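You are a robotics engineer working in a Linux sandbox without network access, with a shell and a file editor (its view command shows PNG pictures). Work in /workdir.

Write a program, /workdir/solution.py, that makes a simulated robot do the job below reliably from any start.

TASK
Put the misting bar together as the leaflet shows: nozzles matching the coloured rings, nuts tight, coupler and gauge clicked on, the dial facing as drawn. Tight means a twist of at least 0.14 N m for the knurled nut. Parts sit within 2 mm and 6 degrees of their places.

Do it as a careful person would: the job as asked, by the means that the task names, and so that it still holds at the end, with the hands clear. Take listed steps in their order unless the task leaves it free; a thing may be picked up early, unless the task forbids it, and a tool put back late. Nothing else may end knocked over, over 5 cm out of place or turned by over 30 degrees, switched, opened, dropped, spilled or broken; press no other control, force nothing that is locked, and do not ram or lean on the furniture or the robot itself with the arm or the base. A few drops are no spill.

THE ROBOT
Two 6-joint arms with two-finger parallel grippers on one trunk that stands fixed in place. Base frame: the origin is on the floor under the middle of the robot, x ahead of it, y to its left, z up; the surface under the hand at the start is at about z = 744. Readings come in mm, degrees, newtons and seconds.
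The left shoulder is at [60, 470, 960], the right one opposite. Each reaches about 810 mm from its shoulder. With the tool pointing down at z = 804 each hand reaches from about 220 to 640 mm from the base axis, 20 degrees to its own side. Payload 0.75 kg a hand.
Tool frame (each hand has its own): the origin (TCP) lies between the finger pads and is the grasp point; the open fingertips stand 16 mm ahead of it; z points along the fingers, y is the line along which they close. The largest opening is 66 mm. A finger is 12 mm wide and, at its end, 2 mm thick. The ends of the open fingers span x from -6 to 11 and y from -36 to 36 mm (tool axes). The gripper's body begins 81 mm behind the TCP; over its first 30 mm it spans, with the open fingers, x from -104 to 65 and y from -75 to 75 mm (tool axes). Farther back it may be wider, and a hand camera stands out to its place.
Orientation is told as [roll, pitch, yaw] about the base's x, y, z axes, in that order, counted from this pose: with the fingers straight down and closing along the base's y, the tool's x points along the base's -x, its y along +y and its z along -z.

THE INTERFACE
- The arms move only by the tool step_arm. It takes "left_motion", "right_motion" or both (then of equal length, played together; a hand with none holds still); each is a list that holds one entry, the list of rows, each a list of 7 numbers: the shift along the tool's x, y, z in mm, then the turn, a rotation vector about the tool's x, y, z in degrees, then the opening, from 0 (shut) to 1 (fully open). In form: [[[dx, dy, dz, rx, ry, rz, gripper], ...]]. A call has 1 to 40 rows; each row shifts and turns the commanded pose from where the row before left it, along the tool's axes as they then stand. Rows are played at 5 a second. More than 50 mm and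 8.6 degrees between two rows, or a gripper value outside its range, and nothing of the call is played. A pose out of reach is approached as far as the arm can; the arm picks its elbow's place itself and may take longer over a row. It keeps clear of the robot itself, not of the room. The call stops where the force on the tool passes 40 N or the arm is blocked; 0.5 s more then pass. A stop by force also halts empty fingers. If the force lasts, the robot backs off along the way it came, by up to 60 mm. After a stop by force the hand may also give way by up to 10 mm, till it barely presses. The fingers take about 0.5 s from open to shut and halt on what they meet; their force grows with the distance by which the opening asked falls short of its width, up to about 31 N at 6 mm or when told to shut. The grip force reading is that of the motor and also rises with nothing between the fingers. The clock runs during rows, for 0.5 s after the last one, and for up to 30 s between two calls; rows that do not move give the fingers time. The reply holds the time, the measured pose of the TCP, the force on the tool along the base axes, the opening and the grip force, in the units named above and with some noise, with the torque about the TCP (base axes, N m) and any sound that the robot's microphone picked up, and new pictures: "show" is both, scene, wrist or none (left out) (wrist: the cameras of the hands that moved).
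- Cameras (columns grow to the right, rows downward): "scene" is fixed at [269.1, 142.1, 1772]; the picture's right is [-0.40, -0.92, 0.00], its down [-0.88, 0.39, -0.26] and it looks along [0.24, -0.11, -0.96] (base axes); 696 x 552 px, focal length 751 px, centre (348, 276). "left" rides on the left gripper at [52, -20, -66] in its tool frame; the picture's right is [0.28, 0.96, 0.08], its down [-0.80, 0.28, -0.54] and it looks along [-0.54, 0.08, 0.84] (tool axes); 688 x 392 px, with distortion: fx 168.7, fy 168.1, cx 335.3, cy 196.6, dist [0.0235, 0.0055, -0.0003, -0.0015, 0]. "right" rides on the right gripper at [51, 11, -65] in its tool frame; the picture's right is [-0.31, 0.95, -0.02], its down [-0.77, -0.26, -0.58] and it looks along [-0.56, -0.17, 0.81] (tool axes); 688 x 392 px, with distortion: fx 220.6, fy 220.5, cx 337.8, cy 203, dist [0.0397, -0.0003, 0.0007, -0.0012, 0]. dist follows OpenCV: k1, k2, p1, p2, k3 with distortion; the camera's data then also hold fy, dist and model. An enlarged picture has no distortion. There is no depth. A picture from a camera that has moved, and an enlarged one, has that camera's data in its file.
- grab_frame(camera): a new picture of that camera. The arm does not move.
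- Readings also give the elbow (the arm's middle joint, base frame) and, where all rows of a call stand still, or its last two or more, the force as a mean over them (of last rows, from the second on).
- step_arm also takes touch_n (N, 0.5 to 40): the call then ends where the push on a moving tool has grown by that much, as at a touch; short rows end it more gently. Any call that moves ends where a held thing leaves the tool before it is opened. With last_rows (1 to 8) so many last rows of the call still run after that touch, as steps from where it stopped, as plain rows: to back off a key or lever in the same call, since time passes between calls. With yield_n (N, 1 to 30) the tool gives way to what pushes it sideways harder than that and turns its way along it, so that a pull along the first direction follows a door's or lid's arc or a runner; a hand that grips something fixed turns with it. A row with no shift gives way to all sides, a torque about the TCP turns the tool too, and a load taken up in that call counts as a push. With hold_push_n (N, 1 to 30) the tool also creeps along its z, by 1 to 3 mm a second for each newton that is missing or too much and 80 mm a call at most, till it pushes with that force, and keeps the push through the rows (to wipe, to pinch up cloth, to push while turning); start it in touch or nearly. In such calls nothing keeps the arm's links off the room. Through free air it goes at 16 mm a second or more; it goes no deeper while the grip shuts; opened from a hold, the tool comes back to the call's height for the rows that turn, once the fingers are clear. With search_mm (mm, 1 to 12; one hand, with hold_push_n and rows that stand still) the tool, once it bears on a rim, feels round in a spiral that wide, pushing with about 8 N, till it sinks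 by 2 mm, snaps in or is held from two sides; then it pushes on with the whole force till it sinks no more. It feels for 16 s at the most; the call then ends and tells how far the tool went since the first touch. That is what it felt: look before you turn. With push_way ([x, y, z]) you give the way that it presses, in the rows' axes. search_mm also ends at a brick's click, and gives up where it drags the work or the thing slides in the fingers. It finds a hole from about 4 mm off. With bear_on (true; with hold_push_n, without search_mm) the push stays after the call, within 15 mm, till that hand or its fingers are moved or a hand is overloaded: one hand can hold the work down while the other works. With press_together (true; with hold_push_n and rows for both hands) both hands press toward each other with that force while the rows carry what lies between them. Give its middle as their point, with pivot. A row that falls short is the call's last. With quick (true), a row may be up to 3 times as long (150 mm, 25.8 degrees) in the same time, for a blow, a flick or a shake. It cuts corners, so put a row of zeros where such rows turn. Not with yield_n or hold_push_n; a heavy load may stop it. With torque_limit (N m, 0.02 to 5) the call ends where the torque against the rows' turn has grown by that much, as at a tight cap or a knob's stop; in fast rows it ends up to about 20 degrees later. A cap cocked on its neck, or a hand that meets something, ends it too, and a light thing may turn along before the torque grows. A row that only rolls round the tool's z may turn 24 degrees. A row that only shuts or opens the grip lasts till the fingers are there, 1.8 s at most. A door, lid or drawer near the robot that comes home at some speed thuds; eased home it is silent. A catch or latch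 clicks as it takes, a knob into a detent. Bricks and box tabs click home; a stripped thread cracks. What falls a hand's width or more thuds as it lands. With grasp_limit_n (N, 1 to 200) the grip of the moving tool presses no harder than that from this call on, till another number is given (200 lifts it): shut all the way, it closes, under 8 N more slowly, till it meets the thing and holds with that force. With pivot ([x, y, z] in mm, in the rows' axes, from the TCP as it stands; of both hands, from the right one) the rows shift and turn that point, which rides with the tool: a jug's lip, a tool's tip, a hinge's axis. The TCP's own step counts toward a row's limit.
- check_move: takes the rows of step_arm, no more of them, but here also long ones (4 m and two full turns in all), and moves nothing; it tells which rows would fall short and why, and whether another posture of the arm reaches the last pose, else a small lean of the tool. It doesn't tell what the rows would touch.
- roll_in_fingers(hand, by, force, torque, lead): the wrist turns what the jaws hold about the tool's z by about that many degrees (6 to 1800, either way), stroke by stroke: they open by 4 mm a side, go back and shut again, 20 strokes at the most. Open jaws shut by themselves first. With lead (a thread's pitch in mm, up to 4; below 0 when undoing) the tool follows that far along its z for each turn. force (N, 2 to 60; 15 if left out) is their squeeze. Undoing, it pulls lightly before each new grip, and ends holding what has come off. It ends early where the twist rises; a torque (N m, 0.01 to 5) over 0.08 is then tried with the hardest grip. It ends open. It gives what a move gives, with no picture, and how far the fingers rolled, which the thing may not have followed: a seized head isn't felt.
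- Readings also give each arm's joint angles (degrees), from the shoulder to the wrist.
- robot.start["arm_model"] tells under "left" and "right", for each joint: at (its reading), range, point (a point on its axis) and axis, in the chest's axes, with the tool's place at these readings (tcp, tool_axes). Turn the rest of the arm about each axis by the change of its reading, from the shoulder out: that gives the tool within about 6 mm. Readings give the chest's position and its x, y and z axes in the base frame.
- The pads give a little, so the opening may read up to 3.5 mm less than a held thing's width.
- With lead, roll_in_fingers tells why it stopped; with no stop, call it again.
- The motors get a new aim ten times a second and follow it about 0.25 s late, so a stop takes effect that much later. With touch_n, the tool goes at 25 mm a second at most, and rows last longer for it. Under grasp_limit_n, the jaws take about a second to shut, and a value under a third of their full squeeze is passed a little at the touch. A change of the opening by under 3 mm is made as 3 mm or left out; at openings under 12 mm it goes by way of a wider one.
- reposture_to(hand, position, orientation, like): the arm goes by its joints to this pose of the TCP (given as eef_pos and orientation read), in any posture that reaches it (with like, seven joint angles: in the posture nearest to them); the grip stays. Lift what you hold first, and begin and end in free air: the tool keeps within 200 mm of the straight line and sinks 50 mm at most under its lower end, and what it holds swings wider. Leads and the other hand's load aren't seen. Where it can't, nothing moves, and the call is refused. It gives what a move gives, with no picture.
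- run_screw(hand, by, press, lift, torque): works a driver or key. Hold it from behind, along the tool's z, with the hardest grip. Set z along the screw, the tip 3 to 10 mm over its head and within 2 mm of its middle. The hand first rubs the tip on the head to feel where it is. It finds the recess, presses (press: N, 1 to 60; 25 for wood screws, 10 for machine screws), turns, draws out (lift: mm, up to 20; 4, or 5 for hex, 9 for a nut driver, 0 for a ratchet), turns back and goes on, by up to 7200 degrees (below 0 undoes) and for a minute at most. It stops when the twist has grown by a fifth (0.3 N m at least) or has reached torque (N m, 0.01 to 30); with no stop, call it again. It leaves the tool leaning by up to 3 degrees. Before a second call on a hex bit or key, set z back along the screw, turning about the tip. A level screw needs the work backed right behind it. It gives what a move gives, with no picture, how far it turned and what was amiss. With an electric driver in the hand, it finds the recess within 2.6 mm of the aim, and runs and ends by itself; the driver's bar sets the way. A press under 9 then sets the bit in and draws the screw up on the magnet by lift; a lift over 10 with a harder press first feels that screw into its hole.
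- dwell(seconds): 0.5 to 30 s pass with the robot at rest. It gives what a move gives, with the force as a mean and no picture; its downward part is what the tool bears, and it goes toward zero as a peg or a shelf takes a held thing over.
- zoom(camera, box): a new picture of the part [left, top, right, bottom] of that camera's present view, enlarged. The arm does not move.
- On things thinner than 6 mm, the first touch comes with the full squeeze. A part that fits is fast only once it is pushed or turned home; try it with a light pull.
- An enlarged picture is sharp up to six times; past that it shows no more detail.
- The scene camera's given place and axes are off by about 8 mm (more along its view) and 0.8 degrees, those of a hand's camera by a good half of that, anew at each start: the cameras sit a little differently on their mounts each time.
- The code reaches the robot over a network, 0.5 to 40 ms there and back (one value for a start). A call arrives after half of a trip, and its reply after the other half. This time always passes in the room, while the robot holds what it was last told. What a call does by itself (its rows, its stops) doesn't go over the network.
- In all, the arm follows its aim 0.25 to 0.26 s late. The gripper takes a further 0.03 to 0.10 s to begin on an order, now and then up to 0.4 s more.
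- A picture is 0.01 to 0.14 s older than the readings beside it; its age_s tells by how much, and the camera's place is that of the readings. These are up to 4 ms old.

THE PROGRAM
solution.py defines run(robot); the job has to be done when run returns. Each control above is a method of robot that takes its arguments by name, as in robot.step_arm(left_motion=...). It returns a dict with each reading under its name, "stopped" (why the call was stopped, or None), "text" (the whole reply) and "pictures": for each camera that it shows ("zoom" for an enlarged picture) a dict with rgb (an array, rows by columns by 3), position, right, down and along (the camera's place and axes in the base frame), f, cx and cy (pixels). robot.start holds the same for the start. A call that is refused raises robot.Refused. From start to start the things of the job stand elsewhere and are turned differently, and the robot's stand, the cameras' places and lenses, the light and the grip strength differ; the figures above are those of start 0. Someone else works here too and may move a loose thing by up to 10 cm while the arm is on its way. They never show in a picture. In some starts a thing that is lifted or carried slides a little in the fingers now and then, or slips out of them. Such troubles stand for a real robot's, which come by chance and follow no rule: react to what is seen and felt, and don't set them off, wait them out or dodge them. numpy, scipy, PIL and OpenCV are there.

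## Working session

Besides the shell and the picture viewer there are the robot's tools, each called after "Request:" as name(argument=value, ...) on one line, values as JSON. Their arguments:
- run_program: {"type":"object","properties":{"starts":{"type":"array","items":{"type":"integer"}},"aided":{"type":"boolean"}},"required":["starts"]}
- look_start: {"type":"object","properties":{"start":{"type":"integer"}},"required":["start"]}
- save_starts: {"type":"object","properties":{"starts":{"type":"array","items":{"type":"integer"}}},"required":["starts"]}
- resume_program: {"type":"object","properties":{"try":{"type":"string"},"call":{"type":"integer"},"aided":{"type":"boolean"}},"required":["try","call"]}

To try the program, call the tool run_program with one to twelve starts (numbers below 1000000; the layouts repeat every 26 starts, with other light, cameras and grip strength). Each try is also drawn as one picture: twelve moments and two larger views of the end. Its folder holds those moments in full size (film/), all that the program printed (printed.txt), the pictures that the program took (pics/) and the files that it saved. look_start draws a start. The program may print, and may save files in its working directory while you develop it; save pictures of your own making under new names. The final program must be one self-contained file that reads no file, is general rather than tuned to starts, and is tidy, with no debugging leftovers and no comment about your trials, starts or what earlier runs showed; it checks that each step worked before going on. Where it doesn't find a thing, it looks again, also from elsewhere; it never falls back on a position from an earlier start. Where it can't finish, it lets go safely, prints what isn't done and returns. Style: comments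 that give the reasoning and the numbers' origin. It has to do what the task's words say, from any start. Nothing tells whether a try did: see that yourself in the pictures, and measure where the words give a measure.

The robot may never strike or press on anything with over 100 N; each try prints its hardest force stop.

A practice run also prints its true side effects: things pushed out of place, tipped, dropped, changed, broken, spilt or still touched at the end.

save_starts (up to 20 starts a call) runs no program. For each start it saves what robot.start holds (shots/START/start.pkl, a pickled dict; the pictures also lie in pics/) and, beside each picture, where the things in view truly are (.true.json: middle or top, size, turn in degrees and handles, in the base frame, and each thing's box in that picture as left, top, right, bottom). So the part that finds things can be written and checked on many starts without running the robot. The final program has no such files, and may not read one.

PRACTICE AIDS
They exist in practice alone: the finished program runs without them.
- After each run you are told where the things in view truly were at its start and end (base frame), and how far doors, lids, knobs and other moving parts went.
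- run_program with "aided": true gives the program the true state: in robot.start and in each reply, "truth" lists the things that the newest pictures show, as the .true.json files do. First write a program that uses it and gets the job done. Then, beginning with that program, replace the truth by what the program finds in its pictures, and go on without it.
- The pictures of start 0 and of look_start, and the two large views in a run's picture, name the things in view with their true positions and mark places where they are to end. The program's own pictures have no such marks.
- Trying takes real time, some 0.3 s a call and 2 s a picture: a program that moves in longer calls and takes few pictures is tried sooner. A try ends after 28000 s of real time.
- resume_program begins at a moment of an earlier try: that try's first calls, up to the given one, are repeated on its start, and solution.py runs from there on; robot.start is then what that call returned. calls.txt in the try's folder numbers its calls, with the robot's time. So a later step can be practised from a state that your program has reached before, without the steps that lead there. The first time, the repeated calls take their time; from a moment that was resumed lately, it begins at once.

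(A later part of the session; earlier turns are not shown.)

```bash
cd /workdir && cat src/a_geometry.py src/b_shapes.py src/c_belief.py src/e_arm.py
```

```text
import collections
import contextlib
import functools
import itertools

import cv2
import numpy as np
from scipy.optimize import linear_sum_assignment
from scipy.spatial import ConvexHull
from scipy.spatial.transform import Rotation

# ----------------------------------------------------------------------------------------------
# Geometry. Lengths are in mm, angles in degrees, poses are 4x4 matrices (or stacks of them).
# ----------------------------------------------------------------------------------------------

RAD = np.pi / 180
UP = np.array([0.0, 0.0, 1.0])
norm = np.linalg.norm


def shift(x=0.0, y=0.0, z=0.0):
    """Pure translation; arrays give a stack of them."""
    offset = np.stack(np.broadcast_arrays(x, y, z), -1)
    pose = np.tile(np.eye(4), offset.shape[:-1] + (1, 1))
    pose[..., :3, 3] = offset
    return pose


def spin(axis, angle):
    """Pure rotation about "x", "y" or "z"; an array of angles gives a stack."""
    angle = np.asarray(angle, float) * RAD
    i, j = {"x": (1, 2), "y": (2, 0), "z": (0, 1)}[axis]
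    pose = np.tile(np.eye(4), angle.shape + (1, 1))
    pose[..., i, i] = pose[..., j, j] = np.cos(angle)
    pose[..., j, i] = np.sin(angle)
    pose[..., i, j] = -np.sin(angle)
    return pose


def frame(axes, origin):
    pose = np.eye(4)
    pose[:3, :3], pose[:3, 3] = axes, origin
    return pose


def inverse(pose):
    return np.linalg.inv(pose)


def apply(pose, points):
    return np.asarray(points, float) @ pose[:3, :3].T + pose[:3, 3]


def turn(vector):
    """Rotation matrix of a rotation vector."""
    return cv2.Rodrigues(np.asarray(vector, float) * RAD)[0]


def turn_vector(axes):
    return Rotation.from_matrix(axes).as_rotvec(degrees=True)


def nudged(pose, by):
    """The pose shifted by by[:3] and turned by by[3:] about its own origin (outer axes)."""
    return frame(turn(by[3:]) @ pose[:3, :3], pose[:3, 3] + by[:3])


def difference(goal, pose):
    """The nudge that takes pose to goal."""
    return np.r_[goal[:3, 3] - pose[:3, 3], turn_vector(goal[:3, :3] @ pose[:3, :3].T)]


def ring(middle, radius, count=12):
    around = np.arange(count) * 2 * np.pi / count
    return middle + radius * np.c_[np.cos(around), np.sin(around)]


def heading(vector):
    return np.arctan2(vector[..., 1], vector[..., 0]) / RAD


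def wrap(angle):
    return (angle + 180) % 360 - 180


def angle_between(a, b):
    return np.arctan2(norm(np.cross(a, b)), np.dot(a, b)) / RAD


def aligning(a, b):
    """Smallest rotation vector that takes direction a to direction b."""
    axis = np.cross(a, b)
    return axis / max(norm(axis), 1e-9) * angle_between(a, b)
# ----------------------------------------------------------------------------------------------
# Shapes. Every thing is a few convex, one-coloured pieces. The sizes were measured on enlarged
# pictures. A part's frame has its origin in the middle of its lower end and z along its axis;
# the bar's lies on the table under its middle, with x from the blue end to the red one.
# ----------------------------------------------------------------------------------------------


class Piece:
    def __init__(self, colour, corners):
        self.colour = colour
        self.corners = np.asarray(corners, float)
        self.planes = np.unique(ConvexHull(self.corners).equations.round(4), axis=0)


def lathe(colour, profile, place=np.eye(4), sides=40):
    """Round piece with the given (radius, height) profile."""
    even = 2 / (1 + np.cos(np.pi / sides))  # the polygon then straddles the true circle
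    rings = [np.c_[ring(0, even * r, sides), np.full(sides, z)] for r, z in profile]
    return Piece(colour, apply(place, np.concatenate(rings)))


def block(colour, xs, ys, zs, place=np.eye(4)):
    return Piece(colour, apply(place, list(itertools.product(xs, ys, zs))))


def surface(pieces, spacing):
    """Points spread over the faces of some pieces."""
    shares = np.array([(a, b, 24 - a - b) for a in range(25) for b in range(25 - a)]) / 24
    points = np.concatenate([piece.corners for piece in pieces] + [
        (shares @ piece.corners[ConvexHull(piece.corners).simplices]).reshape(-1, 3) for piece in pieces])
    return points[np.unique(np.floor(points / spacing), axis=0, return_index=True)[1]]


RING_COLOURS = ("red", "yellow", "green", "green", "yellow")  # leaflet, from the blue end
PORT_X = (-120, -60, 0, 60, 120)
PORT_TOP = 63.75
STUB_X = {"coupler": -188, "gauge": 188}
STUB_RADIUS = {"coupler": 6.7, "gauge": 4.96}
STUB_TOP = 61.9
COLLAR_TOP = 45.8
TUBE_HEIGHT = 25.8
NUT_HEIGHT = 21.35
NUT_RIMS = (7.6, 12.4)  # radii of the holes in a nut's top and bottom
GAUGE_HEAD = shift(z=48.8) @ spin("x", -90)
LEAFLET_LEAN = spin("y", 28)


def bar_shape():
    along = shift(z=TUBE_HEIGHT) @ spin("y", 90)
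    # The tube is cut into lengths so that those behind a camera can be left out.
    cuts = np.linspace(-170, 170, 9)
    pieces = [lathe("white", [(13.5, a), (13.5, b)], along) for a, b in zip(cuts, cuts[1:])]
    for end in (-1, 1):
        cap = [(15.5, 165.8), (16.5, 166.8), (16.5, 210.5), (15, 212)]
        pieces.append(lathe("white", [(r, end * x) for r, x in cap], along))
        for section in ([(44.75, 0), (44.75, 5.5), (17.8, 11.4)], [(17.8, 0.1), (17.8, 25.5)]):
            pieces.append(Piece("black", [(end * 152 + dx, side * y, z) for y, z in section
                                          for dx in (-8.7, 8.7) for side in (-1, 1)]))
    for x, colour in zip(PORT_X, RING_COLOURS):
        pieces += [lathe("white", [(12.8, TUBE_HEIGHT), (12.8, 51.85), (11.05, 53.9)], shift(x)),
                   lathe(colour, [(13.33, 42.2), (13.33, 51)], shift(x)),
                   lathe("white", [(11.05, 53.9), (11.05, 62.75), (10.3, PORT_TOP)], shift(x))]
    for kind, colour in (("coupler", "blue"), ("gauge", "red")):
        place, r = shift(STUB_X[kind]), STUB_RADIUS[kind]
        pieces += [lathe(colour, [(13.4, TUBE_HEIGHT), (13.4, 45.1), (12.7, COLLAR_TOP)], place),
                   lathe("brass", [(r, COLLAR_TOP), (r, 58.7), (r - 1.75, STUB_TOP)], place)]
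    return pieces


@functools.lru_cache(maxsize=8)
def fingers_shape(width):
    """Both fingers in the tool frame: the two tip wedges, then the rear struts and knuckles."""
    def section(xs, ys, z):
        return [(x, y, z) for x in xs for y in ys]

    tip = section((-1.7, 8.3), (-0.12, 1.65), 16.2)
    middle = section((-18.2, 17.4), (4.47, 22.3), -30)
    root = section((-30.7, 10), (8, 38), -65)
    knuckle = [(14.6 + 12 * np.cos(a), y - slope * 12 * np.sin(a), -48.7 + 12 * np.sin(a))
               for a in np.arange(16) * np.pi / 8 for y, slope in ((7.1, 0.07), (27.5, 0.27))]
    return [Piece("black", np.add(corners, (0, width / 2, 0)) * (1, side, 1))
            for corners in (tip + middle, middle + root, knuckle) for side in (-1, 1)]


def socket(colour):
    return lathe(colour, [(12.1, 0), (12.8, 0.7), (12.8, 21.3), (10.6, 23.35)])


SHAPES = {
    "bar": bar_shape(),
    "rack": [block("grey", (-100, 100), (-22, 22), (18, 18.1)),
             block("shade", (-100, 100), (-22, 22), (0, 18)),
             *(lathe("black", [(6, 18), (6, 18.2)], shift(x), sides=12) for x in range(-80, 81, 40))],
    "leaflet": [block("white", (0, 2), (-208, 208), (z, z + 25), LEAFLET_LEAN) for z in range(0, 300, 25)],
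    # A gripper's rail, motor housing and wrist, in the tool frame.
    "gripper": [block("black", (-37, 35), (-77, 77), (-100, -69)),
                block("black", (-119, -35), (-27, 27), (-137, -91)),
                block("black", (-38, 38), (-38, 38), (-240, -100))],
    "strainer": [lathe("blue", [(8.92, 22), (8.92, 30.4), (8.42, 30.9)]),
                 lathe("blue", [(3.96, 30.9), (3.96, 35.45), (2.9, 36.9)]),
                 lathe("mesh", [(4.1, 0), (5.1, 1.5), (5.1, 22)])],
    "nut": [lathe("black", [(15.8, 0), (16.2, 1), (16.2, 19.65), (14.6, NUT_HEIGHT)])],
    "coupler": [socket("blue"),
                lathe("brass", [(7.8, 23.35), (7.8, 27.3)]),
                lathe("brass", [(5.65, 27.3), (5.65, 41.2), (4.7, 46.2)])],
    # The dial is the head's face toward -y.
    "gauge": [socket("red"),
              lathe("brass", [(5.3, 23.35), (5.3, 34.4)]),
              lathe("black", [(18.4, -9), (19.4, -8), (19.4, 8), (18.4, 9)], GAUGE_HEAD),
              lathe("white", [(17.75, -9.25), (17.75, -9)], GAUGE_HEAD)],
    **{colour + " nozzle": [lathe(colour, [(8.96, 0), (8.96, 2.9)]),
                            lathe(colour, [(6.75, 2.9), (6.75, 16.1), (5, 18.9)])]
       for colour in sorted(set(RING_COLOURS))},
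}

# Where the parts come to rest on the bar, as heights of their lower ends. From there three turns take
# a nut down onto the nozzle's flange, and a push takes coupler and gauge down onto their collars.
SEAT_HEIGHT = {"strainer": 41.75, "nozzle": 72.65, "nut": PORT_TOP, "coupler": 47.3, "gauge": 47.3}
NUT_HOME = 57.2
# ----------------------------------------------------------------------------------------------
# Belief. The arms read several degrees wrong and the cameras sit some millimetres off, so one
# Kalman filter holds these errors together with the places of all things. A picture that shows
# two things then fixes one against the other, however poorly the camera itself is known.
# ----------------------------------------------------------------------------------------------


class Belief:
    """Mean and covariance of all uncertain quantities."""

    def __init__(self):
        self.mean = np.zeros(0)
        self.cov = np.zeros((0, 0))

    def add(self, spread):
        slot = np.arange(len(spread)) + len(self.mean)
        self.mean = np.pad(self.mean, (0, len(spread)))
        self.cov = np.pad(self.cov, (0, len(spread)))
        self.blur(slot, spread)
        return slot

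    def blur(self, slot, spread):
        self.cov[slot, slot] += np.square(spread)

    def fade(self, slot, spread, keep=0.0):
        """Forget all but the share keep of what is known about these quantities."""
        self.mean[slot] *= keep
        self.cov[slot] *= keep
        self.cov[:, slot] *= keep
        self.blur(slot, np.multiply(spread, np.sqrt(1 - keep ** 2)))

    def tie(self, slot, rates):
        """Let these quantities also vary with the others, at the given rates."""
        self.cov[slot] += rates @ self.cov
        self.cov[:, slot] += self.cov @ rates.T


class Node:
    """A frame that rides on a parent frame, with six uncertain offsets from its nominal place."""

    def __init__(self, belief, parent, place, spread):
        self.belief, self.parent, self.place = belief, parent, place
        self.slot = belief.add(spread)

    def parent_pose(self):
        return self.parent.pose() if self.parent else np.eye(4)

    def local(self):
        return nudged(self.place, self.belief.mean[self.slot])

    def pose(self):
        return self.parent_pose() @ self.local()

    def attach(self, parent, place, spread):
        self.parent, self.place = parent, place
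        self.belief.fade(self.slot, spread)

    def blur(self, spread, pivot=None):
        """Allow for a shift, and for a turn about the frame's origin or a point of its parent."""
        rates = np.diag(np.array(spread, float))
        if pivot is not None:
            rates[:3, 3:] = np.cross(rates[3:, 3:] * RAD, self.local()[:3, 3] - pivot).T
        self.belief.cov[np.ix_(self.slot, self.slot)] += rates @ rates.T

    def jacobian(self):
        """How the frame moves with each quantity: speed at the base origin, then turn rate."""
        rates = self.parent.jacobian() if self.parent else np.zeros((6, len(self.belief.mean)))
        outer = self.parent_pose()
        axes, origin = outer[:3, :3], apply(outer, self.local()[:3, 3])
        rates[:3, self.slot[:3]] += axes
        rates[:, self.slot[3:]] += np.r_[np.cross(origin, axes.T).T, axes] * RAD
        return rates


class Thing(Node):
    """A thing rides on the table, a hand or the bar; it has no parent while its place is unknown."""

    def __init__(self, belief, kind, parent=None, spread=(0,) * 6):
        super().__init__(belief, parent, np.eye(4), spread)
        self.kind = kind

    @property
    def known(self):
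        return self.parent.known if isinstance(self.parent, Thing) else self.parent is not None

    @property
    def pieces(self):
        return fingers_shape(self.parent.width) if self.kind == "fingers" else SHAPES[self.kind]

    def corners(self):
        return apply(self.pose(), np.concatenate([piece.corners for piece in self.pieces]))
# ----------------------------------------------------------------------------------------------
# Arms. Link sizes and joint ranges are those of robot.start["arm_model"]. Joints, from the trunk
# out: waist, shoulder, elbow, forearm roll, wrist, tool roll.
# ----------------------------------------------------------------------------------------------

UPPER_ARM = np.array([59.55, 0, 300])
FOREARM, HAND = 300.0, 199.8
ELBOW_STRAIGHT = np.arctan2(UPPER_ARM[0], UPPER_ARM[2]) / RAD
DOWN = spin("y", 180)  # the tool at orientation [0, 0, 0]
OPEN = 66.0
PAD = np.array([3, 0, 10.7])  # middle of the largest circle in a fingertip's face


def links(joints):
    """Frames of the six joints and of the tool, from the shoulder."""
    q = np.moveaxis(np.asarray(joints, float), -1, 0)
    steps = [spin("z", q[0]), spin("y", q[1]), shift(*UPPER_ARM) @ spin("y", q[2] - 90),
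             shift(FOREARM) @ spin("x", q[3]), spin("y", q[4]), spin("x", q[5]),
             shift(HAND) @ spin("y", 90)]
    return list(itertools.accumulate(steps, np.matmul))


def solve(poses):
    """Joints for tool poses given from the shoulder, with the elbow up and the wrist bent down.
    Beyond reach the arm comes out almost straight."""
    wrist = poses[..., :3, 3] - HAND * poses[..., :3, 2]
    upper = norm(UPPER_ARM)
    span = np.clip(norm(wrist, axis=-1), 50, upper + FOREARM - 3)
    lift = np.arccos(np.clip((upper ** 2 + span ** 2 - FOREARM ** 2) / (2 * upper * span), -1, 1))
    bend = np.arccos(np.clip((span ** 2 - upper ** 2 - FOREARM ** 2) / (2 * upper * FOREARM), -1, 1))
    waist = heading(wrist)
    shoulder = (np.arctan2(norm(wrist[..., :2], axis=-1), wrist[..., 2]) - lift) / RAD - ELBOW_STRAIGHT
    elbow = bend / RAD + ELBOW_STRAIGHT
    rest = spin("y", 90 - shoulder - elbow) @ spin("z", -waist) @ poses @ spin("y", -90)
    return np.stack([waist, shoulder, elbow, np.arctan2(rest[..., 1, 0], -rest[..., 2, 0]) / RAD,
                     np.arccos(np.clip(rest[..., 0, 0], -1, 1)) / RAD,
                     np.arctan2(rest[..., 0, 1], rest[..., 0, 2]) / RAD], -1)


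def joint_axes(frames):
    """Direction of each joint's axis, and a point on it."""
    return (np.array([f[:3, k] for f, k in zip(frames, (2, 1, 1, 0, 1, 0))]),
            np.array([f[:3, 3] for f in frames[:6]]))


def gravity_torques(joints):
    """Rough load on each joint in N m, from guessed link masses; only its trend matters."""
    frames = links(joints)
    axes, points = joint_axes(frames)
    masses = [(1, 0.8, UPPER_ARM / 2), (2, 0.7, (150, 0, 0)), (4, 0.3, (60, 0, 0)), (5, 0.5, (100, 0, 20))]
    torques = np.zeros(6)
    for link, kg, centre in masses:
        levers = apply(frames[link], centre) - points[:link + 1]
        torques[:link + 1] += (np.cross(levers, -9.8e-3 * kg * UP) * axes[:link + 1]).sum(1)
    return torques


class Arm(Node):
    """One arm. As a node it is the tool's true pose; `joints` is what the motors read."""

    # What the joint offsets leave unexplained of the tool's pose; it changes with the posture.
    SLACK = (0.5, 0.5, 0.5, 0.15, 0.15, 0.15)

    def __init__(self, belief, side, start):
        self.side = side
        shoulder = np.add(start["chest position"], start["arm_model"][side]["point"][1])
        self.base = shift(*shoulder.round())
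        super().__init__(belief, Node(belief, None, self.base, (4, 4, 4, 0.3, 0.3, 0)), None, self.SLACK)
        self.offsets = belief.add((1.2, 0.9, 0.9, 2.8, 1.8, 3))
        self.sag = belief.add((0, 0.1, 0.15, 1, 1, 0))  # degrees per N m
        self.fingers = Thing(belief, "fingers", self, (0.2, 0.1, 0.2, 0.1, 0.1, 0.1))
        self.body = Thing(belief, "gripper", self)
        self.joints = None
        self.read(start)
        # The task gives a hand camera's errors as a good half of 8 mm and 0.8 degrees.
        self.camera = Camera(self.belief, side, self, start, self.reading, (4.5, 4.5, 4.5, 0.5, 0.5, 0.5))

    def read(self, reply):
        def value(name):
            return np.array(reply[f"{self.side}_{name}"], float)

        roll, pitch, yaw = value("orientation")
        self.reading = shift(*value("eef_pos")) @ spin("z", yaw) @ spin("y", pitch) @ spin("x", roll) @ DOWN
        before, self.joints = self.joints, solve(inverse(self.base) @ self.reading)
        self.load = gravity_torques(self.joints)
        if before is not None:
            self.belief.fade(self.slot, self.SLACK, np.exp(-norm(self.joints - before) / 60))
        self.angles = value("joint angles")
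        self.width, self.force, self.torque = float(value("gripper_width")), value("wrist_force"), value("torque")

    def errors(self, load):
        return self.belief.mean[self.offsets] + self.belief.mean[self.sag] * load

    def local(self):
        return nudged(links(self.joints + self.errors(self.load))[-1], self.belief.mean[self.slot])

    def jacobian(self):
        rates = super().jacobian()
        axes, points = joint_axes(self.parent.pose() @ links(self.joints + self.errors(self.load)))
        per_joint = np.r_[np.cross(points, axes).T, axes.T] * RAD
        rates[:, self.offsets] += per_joint
        rates[:, self.sag] += per_joint * self.load
        return rates

    def reading_for(self, pose):
        """The reading at which the tool truly has this pose."""
        joints = solve(nudged(inverse(self.parent.pose()) @ pose, -self.belief.mean[self.slot]))
        return self.base @ links(joints - self.errors(gravity_torques(joints - self.belief.mean[self.offsets])))[-1]


class Camera(Node):
    def __init__(self, belief, name, parent, start, carrier, spread):
        data = start["pictures"][name]
        axes = Rotation.from_matrix(np.array([data["right"], data["down"], data["along"]]).T).as_matrix()
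        super().__init__(belief, parent, inverse(carrier) @ frame(axes, data["position"]), spread)
        self.name, self.lens = name, data
```

```bash
cd /workdir && cat src/g_bench.py src/h_plan.py
```

```text
# ----------------------------------------------------------------------------------------------
# Finding things. Cheap tests suggest where a missing thing may be, and a fit decides.
# ----------------------------------------------------------------------------------------------

NOZZLES = [colour + " nozzle" for colour in RING_COLOURS]
PARTS = ["gauge", "coupler"] + NOZZLES + ["strainer"] * 5 + ["nut"] * 5
WORK_AREA = ((190, 880), (-850, 850))  # from the robot's base plate out to the arms' reach

# The ways in which a part can rest, as turns about its x. Those with a thin end lie a little tipped.
RESTS = {"gauge": (95, 0, -95), "coupler": (90, 0), "strainer": (0, 80), "nut": (0, 90),
         **dict.fromkeys(NOZZLES, (0, 99.5, 180))}
LEDGES = {"black": 8, "grey": 18}  # a dropped part may come to rest on a foot of the bar or on the rack

# The pale rectangle by which a big thing is spotted: place on it, half sizes, headings to try.
PLATES = {"bar": (shift(z=TUBE_HEIGHT), 212, 14, np.arange(0, 180, 3)),
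          "leaflet": (LEAFLET_LEAN @ shift(z=150) @ spin("y", -90) @ spin("z", -90), 208, 150,
                      np.arange(-60, 61, 3)),
          "rack": (shift(z=15), 100, 24, np.arange(0, 180, 6))}


def colour_of(kind):
    return SHAPES[kind][0].colour


def telling_length(thing):
    """So much outline has to be in view to say whether a thing is there."""
    return 300 if thing.kind in PLATES else 35


@functools.cache
def coloured_points(kind):
    return surface([piece for piece in SHAPES[kind] if piece.colour == colour_of(kind)], 3)


def blob_centre(kind):
    heights = coloured_points(kind)[:, 2]
    return np.array([0, 0, (heights.min() + heights.max()) / 2])


def resting(kind, tip):
    """Pose of a part that rests on the table with its coloured body over the origin."""
    pose = spin("x", tip) @ shift(*-blob_centre(kind))
    return shift(z=-min(apply(pose, piece.corners)[:, 2].min() for piece in SHAPES[kind])) @ pose


def plate_guesses(picture, kind, level):
    """The few places at which a big thing's rectangle is paler inside than outside all round."""
    place, long, wide, headings = PLATES[kind]
    xs, ys, turns = (grid.ravel() for grid in np.meshgrid(*(np.arange(*r, 12) for r in WORK_AREA), headings))
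    guesses = np.c_[xs, ys, turns, 0.0 * xs]
    if kind == "leaflet":
        rim = [((x * long, -wide), (0, -1)) for x in (0, -0.9, 0.9, -0.5, 0.5)]
        rim += [((side * long, y * wide), (side, 0)) for y in (-0.8, -0.4) for side in (-1, 1)]
    else:
        rim = [((x * long, side * wide), (0, side)) for x in (0.15, -0.42, 0.42, -0.15, -0.96, 0.96) for side in (-1, 1)]
        rim += [((side * long, 0), (side, 0)) for side in (-1, 1)]

    def tones(point):
        x, y, z = apply(place, np.r_[point, 0])
        offsets = (x + 1j * y) * np.exp(1j * RAD * guesses[:, 2])
        return picture.tones_at(np.c_[guesses[:, 0] + offsets.real, guesses[:, 1] + offsets.imag, np.full(len(offsets), level + z)])

    for count, (point, outward) in enumerate(np.array(rim)):
        guesses[:, 3] += likeness(tones(point - 12 * outward) - tones(point + 16 * outward), TONES[colour_of(kind)] - TONES["table"])
        if count >= 2:
            guesses = guesses[np.argsort(-guesses[:, 3])[:max(500, len(guesses) // 3)]]
    for _ in range(5):
        if len(guesses):
            x, y, angle, _ = guesses[0]
            yield from shift(x, y) @ spin("z", [angle, angle + 180] if kind == "bar" else [angle])
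            guesses = guesses[norm(guesses[:, :2] - (x, y), axis=1) > 20]


def blobs(picture, colours, level):
    """Pixels at which a part-sized patch stands out from its surroundings in one of the colours."""
    xs, ys = np.meshgrid(*(np.arange(*r, 2.0) for r in WORK_AREA))
    pixels = picture.project(np.stack([xs, ys, 0 * xs + level + 15], -1))
    above = sample(picture.tone, pixels)
    step = cv2.GaussianBlur(above, (0, 0), 2.2) - cv2.GaussianBlur(above, (0, 0), 9)
    hues = {colour: (TONES[colour] - TONES["table"])[1:] for colour in RING_COLOURS}
    shares = {colour: step[..., 1:] @ hue / norm(hue) for colour, hue in hues.items()}
    for colour in colours:
        match = likeness(step, 4 * (TONES[colour] - TONES["table"])).astype(np.float32)
        match = cv2.GaussianBlur(match, (0, 0), 3 if colour == "black" else 1.5)
        peaks = (match == cv2.dilate(match, np.ones((13, 13)))) & (match > 0.12) & (sample(picture.valid, pixels) > 0.99)
        if colour in shares:  # against the blue table, red and yellow have much the same edges
            peaks &= shares[colour] == np.max(list(shares.values()), 0)
        for pixel in pixels[peaks][np.argsort(-match[peaks])][:20]:
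            yield colour, pixel


class Bench(Rig):
    """The rig with what it knows of the table and the things on it."""

    def __init__(self, robot):
        super().__init__(robot)
        self.table = Node(self.belief, None, shift(z=744), (0, 0, 8, 0, 0, 0))  # as the task gives it
        self.bar, self.leaflet, self.rack = (Thing(self.belief, kind) for kind in PLATES)
        self.parts = [Thing(self.belief, kind) for kind in PARTS]
        self.things = [self.bar, self.leaflet, self.rack] + self.parts
        self.refuted = []  # spots at which a thing turned out not to be

    def level(self):
        return self.table.pose()[2, 3]

    def known(self):
        return [thing for thing in self.things if thing.known]

    def missing(self):
        return [thing for thing in self.things if not thing.parent]

    def in_sight(self):
        return self.known() + [thing for hand in self.hands for thing in (hand.fingers, hand.body)]

    def measure(self, picture, thing, support=0.55, slide=None):
        """Refine a thing's place. Gives whether it is there, or None if the picture doesn't tell.
        The thing is taken to have moved by about `slide` if that fits clearly better."""
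        fit = Fit(picture, thing, self.in_sight())
        if slide and fit.support < 0.88:
            unblurred = self.belief.cov.copy()
            thing.blur(slide, PAD if thing.parent in self.hands else None)
            moved = Fit(picture, thing, self.in_sight())
            needed = max(fit.support + 0.12, 0.85 if thing is self.bar else 0.7)  # a tube fits anywhere along itself
            if moved.support > needed and moved.length > telling_length(thing) / 2:
                log("slid", thing.kind, fit.support, moved.support, difference(moved.place(), thing.local()))  # DBG
                fit = moved
            else:
                self.belief.cov = unblurred
        note_fit(picture, fit)  # DBG
        if fit.length > 20 and fit.support > support:
            if thing not in (self.leaflet, self.rack):  # these are drawn too roughly to learn from
                fit.accept()
            return True
        return False if fit.length > telling_length(thing) and fit.support < support - 0.15 else None

    def vanished(self, picture, part):
        """Whether a part's colour is lacking where it should show. For one that stands among others
        right in front of the camera, this tells more surely than its outline."""
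        own = colour_of(part.kind)
        pixels = picture.project(apply(part.pose(), coloured_points(part.kind)))
        without = View(picture, [thing for thing in self.in_sight() if thing is not part])
        behind, front = (view.colours(view.first_hits(pixels)) for view in (without, View(picture, [part], without)))
        telling = picture.shows(pixels) & (front == own) & (behind != own)
        if telling.mean() < 0.3 or np.ptp(pixels, axis=0).min() < 12:
            return False
        tones = sample(picture.tone, pixels[None, telling])[0]
        there = norm(tones - TONES[own], axis=1) < norm(tones - [TONES[c] for c in behind[telling]], axis=1)
        note_there(part, there.mean(), telling.mean(), np.ptp(pixels, axis=0).min())  # DBG
        return there.mean() < 0.17

    def upside_down(self, picture, nut):
        """Whether a nut's top shows the rim of its wide bore rather than that of the nozzle's hole."""
        if angle_between(apply(inverse(nut.pose()), picture.camera.pose()[:3, 3]) - NUT_HEIGHT * UP, UP) > 60:
            return False
        circles = [np.insert(ring(0, radius + side, 24), 2, NUT_HEIGHT, axis=1) for radius in NUT_RIMS for side in (-1.5, 1.5)]
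        shades = sample(picture.tone, picture.project(apply(nut.pose(), circles)))[..., 0]
        hole, bore = np.median(np.abs(shades[::2] - shades[1::2]), axis=1)
        log("rims", "%.3f %.3f" % (hole, bore))  # DBG
        return bore > 1.5 * hole + 0.02

    def suppose(self, thing, place, spread, camera):
        """Put a thing where a camera seems to show it; its place shares that camera's errors."""
        thing.attach(self.table, place, spread)
        point, rates = thing.pose()[:3, 3], camera.jacobian() - self.table.jacobian()
        speeds, ray = rates[:3] + np.cross(rates[3:].T, point).T, point - camera.pose()[:3, 3]
        self.belief.tie(thing.slot[:2], speeds[:2] - np.outer(ray[:2] / ray[2], speeds[2]))

    def choose(self, picture, guesses, support):
        """Of guesses (thing, place, spread), likeliest first, keep the one that fits best, if any."""
        best = 0, None, None
        for thing, place, spread in guesses:
            self.suppose(thing, place, spread, picture.camera)
            fit = Fit(picture, thing, self.in_sight())
            merit = fit.length * (fit.support - 0.5) ** 2
            if fit.support > support and fit.length > telling_length(thing) and merit > best[0]:
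                best = merit, thing, (fit.place(), spread)
                chosen = fit  # DBG
            thing.parent = None
            if merit == best[0] and fit.support > 0.93:
                break
        if best[1]:
            self.suppose(best[1], *best[2], picture.camera)
            note_fit(picture, chosen, "found")  # DBG
            self.measure(picture, best[1])

    def bare(self, picture, spots):
        """Whether the table's own colour shows at these spots (x, y). That colour is taken from
        round the things that are known, since every camera has its own cast."""
        def on_table(places):
            return np.insert(places, 2, self.level(), axis=-1)

        known = on_table(np.concatenate([ring(t.pose()[:2, 3], r) for t in self.known() for r in (45, 90)]))
        pixels = picture.project(known)
        shown = picture.shows(pixels) & (View(picture, self.in_sight()).first_hits(pixels) < 0)
        if not shown.any():
            return np.zeros(spots.shape[:-1], bool)
        step = picture.tones_at(on_table(spots)) - np.median(picture.tones_at(known[shown]), 0)
        return norm(step / (0.3, 0.1, 0.13), axis=-1) < 1

    def discover(self, picture, fallen=True):
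        """Look for all missing things in a picture; with `fallen`, also in their rarer rests."""
        for thing in self.missing():
            if thing.kind in PLATES:
                places = plate_guesses(picture, thing.kind, self.level())
                self.choose(picture, [(thing, place, (9, 9, 0, 0, 0, 3)) for place in places], 0.65)
        colours = dict.fromkeys(colour_of(part.kind) for part in self.parts if not part.parent)
        for colour, pixel in blobs(picture, colours, self.level()) if colours and self.known() else ():
            view = View(picture, self.in_sight())
            hits = view.first_hits(ring(pixel, 2))
            behind = view.colours(hits)
            taken = colour in behind or any(view.items[hit][0] not in (self.bar, self.rack) for hit in hits[hits >= 0])
            spot = picture.on_level(pixel, self.level() + 10)[:2]
            if not taken and (fallen or hits.max() < 0) and self.bare(picture, ring(spot, 35)).mean() > 0.3:
                parts = {part.kind: part for part in self.missing() if colour_of(part.kind) == colour}
                usual = [(part, RESTS[kind][0]) for kind, part in parts.items()]
                rare = [(part, tip) for kind, part in parts.items() for tip in RESTS[kind][1:] if fallen]
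                floors = [0] + [height for ledge, height in LEDGES.items() if ledge in behind]
                guesses = [guess for floor in floors for part, tip in usual + rare
                           for guess in self.guesses(picture, pixel, part, tip, floor)]
                doubts = sum(norm(spot - other) < 30 for other in self.refuted)  # don't be fooled twice
                self.choose(picture, guesses, min(0.7 + 0.1 * (doubts + (hits.max() >= 0)), 0.88))

    def guesses(self, picture, pixel, part, tip, floor):
        rest, lies = shift(z=floor) @ resting(part.kind, tip), tip % 180 != 0
        x, y, _ = picture.on_level(pixel, self.level() + apply(rest, blob_centre(part.kind))[2])
        headings = np.arange(0, 360, 45) if lies or part.kind == "gauge" else [0]
        wobble = (2, 8, 8) if floor else (0.3, 2, 2) if lies else (0, 0, 0)
        spread = (3, 3, *wobble, 15 * (len(headings) > 1))
        return [(part, place, spread) for place in shift(x, y) @ spin("z", headings) @ rest]

    def review(self, picture, fallen=True):
        """Check all that a picture shows against what is known: refine, give up as gone, or find."""
        low = picture.camera.pose()[2, 3] < self.level() + 100  # big things then stand against the room
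        for thing in self.parts if low else self.things:
            slide = (8, 8, 0, 0, 0, 4) if thing is self.bar else None
            if thing.parent is self.table and self.measure(picture, thing, slide=slide) is False:
                log("gone", thing.kind, thing.pose()[:3, 3])  # DBG
                self.refute(thing)
        self.discover(picture, fallen)

    def refute(self, thing):
        self.refuted.append(thing.pose()[:2, 3])
        thing.parent = None

    def reconsider(self, picture, part):
        """A part that fits poorly from near by may have been mistaken from afar. If nothing else fits
        there either, it is only its shadow or its background that spoils the outline."""
        fit, count = Fit(picture, part, self.in_sight()), len(self.known())
        if fit.support < 0.75:
            place, part.parent = fit.place(), None
            self.discover(picture)
            if len(self.known()) < count and fit.support > 0.45:
                self.suppose(part, place, (1, 1, 0, 0, 0, 1), picture.camera)
# ----------------------------------------------------------------------------------------------
# Planning. Pointing straight down, a hand reaches only 600 mm from its shoulder; much of the work
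# lies farther out and needs a leaning tool. Every tool pose gets a cost for its lean, for joints
# near their limits and for closeness to other things; the cost is infinite where it won't do.
# ----------------------------------------------------------------------------------------------

MOST_LEAN = 58  # beyond this the hand's camera hangs lower than the fingertips
RELAY_COST = 5  # of setting a part down on the way and taking it anew

# The joints' ranges, less room for corrections. Elbow and wrist are kept from going straight: with the
# elbow bent by under 40 degrees, a hand comes down several millimetres off its mark.
JOINT_LOW, JOINT_HIGH = np.array([(-110, -90, 28, -150, 12, -169), (110, 69, 160, 150, 120, 169)])
JOINT_COMFORT, JOINT_COST = (20, 6, 32, 50, 12, 30), (1, 1, 7, 1, 1, 1)

# For round parts: the height on the part down to which the fingertips go, and its width there.
HOLDS = {"strainer": (22.7, 17.8), "nut": (2.5, 31.6), "coupler": (6, 25.6), **dict.fromkeys(NOZZLES, (6.8, 13.5))}
PLAY = 14  # by so much the fingers open wider than a part


@functools.cache
def grasps(kind):
    """Tool poses in the thing's frame, and the thing's width between the fingers for each."""
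    def family(width, places, turns, leans, short=0):
        return [(place @ about_z @ about_y @ shift(z=short), width) for place, about_z, about_y
                in itertools.product(places.reshape(-1, 4, 4), spin("z", turns), spin("y", leans))]

    if kind == "gauge":
        # Across the head's rim (away from the stem), across its faces, or across the socket.
        holds = (family(38.8, GAUGE_HEAD, np.r_[50:131:20, -130:-49:20], np.r_[0:360:10])
                 + family(18, shift(*GAUGE_HEAD[:3, 3]), (0, 180), np.r_[-50:51:10])
                 + family(25.6, shift(z=11), np.r_[0:360:10], np.r_[75:151:15, -150:-74:15], short=3))
    elif kind == "bar":
        # Across the tube beside the middle port; held farther out, the bar would slew when it's slid.
        places = shift([-30, 30], 0, TUBE_HEIGHT)[:, None] @ spin("x", np.r_[-30:31:10])
        holds = family(27, places, (0, 180), np.r_[-40:41:10])
    else:
        leans = np.arange(-180, 180, 5)
        floor, width = HOLDS[kind]
        tip = np.interp(np.abs(leans), (0, 25, 60, 90), (5.5, 7.6, 7.6, 5))  # lowest corner, from PAD
        by_flange = (np.abs(leans) > 100) & (kind in NOZZLES)
        holds = list(zip(shift(z=np.where(by_flange, 3, floor + tip)) @ spin("y", leans), np.where(by_flange, 17.9, width)))
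        # One that lies crosswise far out can only be had end to end.
        length = max(piece.corners[:, 2].max() for piece in SHAPES[kind])
        holds += family(length, shift(z=length / 2) @ spin("x", 90), (0, 180), [0])
    poses, widths = map(np.array, zip(*holds))
    return poses @ DOWN @ shift(*-PAD), widths


def alike(kind):
    """The turns that leave a part looking the same."""
    return spin("z", np.arange(0, 360, 10) if kind in HOLDS else [0])


def off_table(poses, width, level):
    """The tool poses, raised by up to 3 mm where the fingertips would touch the table."""
    tips = np.array([(x, side * (width / 2 + 1.6), 16.2, 1) for x in (-1.7, 8.3) for side in (-1, 1)])
    return shift(z=np.clip(level + 1.2 - (poses[..., 2, :] @ tips.T).min(-1), 0, 3)) @ poses


@functools.cache
def hand_points(hand, width):
    """The outside of a hand: fingers, camera, rail, motor housing and wrist."""
    fingers = fingers_shape(width)
    camera = block("black", (-12, 15), (-16, 16), (-28, 0), shift(*hand.camera.place[:3, 3]))
    return np.r_[surface(fingers[:2], 7), surface(fingers[2:] + [camera], 13), surface(SHAPES["gripper"], 22)]


class Terrain:
    """Height map of all that a hand has to keep clear of, grown by a few margins."""

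    CELL, CORNER, SIZE = 1.5, np.array([50, -1000]), (700, 1340)
    MARGINS = {1.5: np.inf, 3: 3, 6: 1, 10.5: 0.4}  # cost of coming nearer than so many mm

    def __init__(self, level, things):
        self.level = level
        self.heights = np.full(self.SIZE, level, np.float32)
        self.heights[:self.cells((180, 0))[0]] = 835  # the plate that carries the arms
        solids = [apply(thing.pose(), piece.corners) for thing in things for piece in thing.pieces]
        for corners in sorted(solids, key=lambda solid: solid[:, 2].max()):
            plan = cv2.convexHull(self.cells(corners)[:, ::-1].copy())
            cv2.fillConvexPoly(self.heights, plan, float(corners[:, 2].max()))
        self.grown = []
        for margin in self.MARGINS:
            disc = cv2.getStructuringElement(cv2.MORPH_ELLIPSE, (2 * round(margin / self.CELL) + 1,) * 2)
            grown = cv2.dilate(self.heights, disc)
            self.grown.append((grown + margin * (grown > level + 1)).ravel())

    def cells(self, points):
        cells = (np.asarray(points)[..., :2] - self.CORNER) / self.CELL + 0.5
        return cells.clip(0, np.subtract(self.SIZE, 1)).astype(np.int32)

    def crowding(self, poses, points):
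        """For each pose, the cost of how near the points that ride on it come to anything."""
        world = points @ poses[:, :3, :3].swapaxes(1, 2) + poses[:, None, :3, 3]
        cells = self.cells(world)
        cells = cells[..., 0] * self.SIZE[1] + cells[..., 1]
        touches = [(world[..., 2] < grown[cells]).any(1) for grown in self.grown]
        return np.select(touches, list(self.MARGINS.values()))

    def room(self, points):
        """Distance from each point on the table to the nearest thing."""
        room = cv2.distanceTransform((self.heights < self.level + 1).astype(np.uint8), cv2.DIST_L2, 5)
        return room[tuple(self.cells(points).T)] * self.CELL


def joints_for(hand, poses):
    """About what the motors read at these true poses, taking the sag of a stretched arm."""
    return solve(inverse(hand.parent.pose()) @ poses) - hand.errors(gravity_torques((0, 50, 60, 0, 45, 0)))


def strain(hand, poses):
    joints = joints_for(hand, poses)
    margins = np.minimum(joints - JOINT_LOW, JOINT_HIGH - joints) / JOINT_COMFORT
    return np.where(margins < 0, np.inf, np.maximum(1 - margins, 0) ** 2) @ JOINT_COST


def apart(poses, pose):
    """How much poses differ: 1 stands for 100 mm or about 40 degrees."""
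    return norm((poses - pose) * (1, 1, 1, 0.01), axis=(-2, -1))


def pose_costs(hand, poses, width, terrain):
    """Cost of each of a stack of tool poses, with the fingers open this wide."""
    lean = np.arccos(np.clip(-poses[..., 2, 2], -1, 1)) / RAD
    skew = np.arcsin(np.clip(poses[..., 2, 1], -1, 1)) / RAD  # one finger lower than the other
    costs = np.where((lean < MOST_LEAN) & (np.abs(skew) < 42), (lean / 45) ** 2 + (skew / 25) ** 2, np.inf)
    for failure in hand.failures:
        costs += 1.5 * (apart(poses, failure) < 0.45)
    good = np.isfinite(costs)
    costs[good] += strain(hand, poses[good])
    good = np.isfinite(costs)
    costs[good] += terrain.crowding(poses[good], hand_points(hand, width))
    return costs


class Reach:
    """For a part at one place: the cheapest tool pose for each hand and grasp, and its cost."""

    def __init__(self, hands, kind, place, terrain):
        holds, widths = grasps(kind)
        self.hands, self.place, self.widths = hands, place, widths
        poses = place @ alike(kind)[:, None] @ holds
        costs = np.zeros((len(hands),) + poses.shape[:2])
        for width in set(widths):
            same = widths == width
            poses[:, same] = off_table(poses[:, same], width + PLAY, terrain.level)
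            for number, hand in enumerate(hands):
                costs[number][:, same] = pose_costs(hand, poses[:, same], width + PLAY, terrain)
        for number, hand in enumerate(hands):
            # A camera that looks along the part's axis can't see whether the part has tipped.
            sight = (holds @ hand.camera.place)[:, :3, 3] - blob_centre(kind)
            costs[number] += 2 * (np.abs(sight[:, 2]) > np.cos(24 * RAD) * norm(sight, axis=1))
        self.costs, self.poses = costs.min(1), poses[costs.argmin(1), np.arange(len(holds))]

    def best(self, extra=0):
        """The hand, tool pose and width that cost least, with some extra costs added."""
        number, grasp = np.unravel_index((self.costs + extra).argmin(), self.costs.shape)
        return self.hands[number], self.poses[number, grasp], self.widths[grasp]


def holding_costs(hands, part):
    """A Reach's costs for a held part: only the hand and the grasp that it is in are to be had."""
    holds, widths = grasps(part.kind)
    hold = inverse(part.local())
    rows = slice(0 if part.kind == "gauge" else 2, 3)
    misfit = apart(holds[:, rows], hold[rows]) + np.abs(widths - part.parent.width)
    costs = np.full((len(hands), len(holds)), np.inf)
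    costs[hands.index(part.parent), misfit.argmin()] = 0
    return costs


def first_leg(taking, goal, relays):
    """Cheapest way for a part, given the costs of taking it, by up to three relays to the goal. Gives
    the whole cost, and for its first leg the numbers of the hand and the grasp and where it ends."""
    stops = [goal] + relays
    costs = np.array([stop.costs for stop in stops])
    onward = np.r_[0, np.full(len(relays), np.inf)][:, None, None]
    for _ in range(3):
        onward[1:] = RELAY_COST + (costs[1:] + (costs + onward).min(0)).min((1, 2), keepdims=True)
    total = taking + costs + onward
    stop, hand, grasp = np.unravel_index(total.argmin(), total.shape)
    return total.min(), hand, grasp, stops[stop]


def best_stroke(hands, place, terrain):
    """The hand, and its poses in a nut's frame, for a long clockwise turn of the nut. A leaning tool
    has to swing round the nut, which its reach allows for about a third of a turn."""
    holds, widths = grasps("nut")
    strokes = spin("z", np.arange(720, 0, -5))[:, None] @ holds
    best = 0, None, []
    for hand in hands:
        possible = np.isfinite(pose_costs(hand, place @ strokes, widths[0] + PLAY, terrain))
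        elbows = joints_for(hand, place @ strokes)[..., 2]
        lengths = np.zeros(len(holds), int)
        for last in range(len(strokes)):
            # Where a stroke begins the hand has to land, which goes badly with a straight elbow.
            lengths = (lengths + 1) * (possible[last] & (elbows[last] > np.where(lengths, 38, 50)))
            merits = lengths * -holds[:, 2, 2] ** 3 * (lengths > 3)
            grasp = merits.argmax()
            if merits[grasp] > best[0]:
                best = merits[grasp], hand, strokes[last + 1 - lengths[grasp]:last + 1, grasp]
    return best[1:]
```

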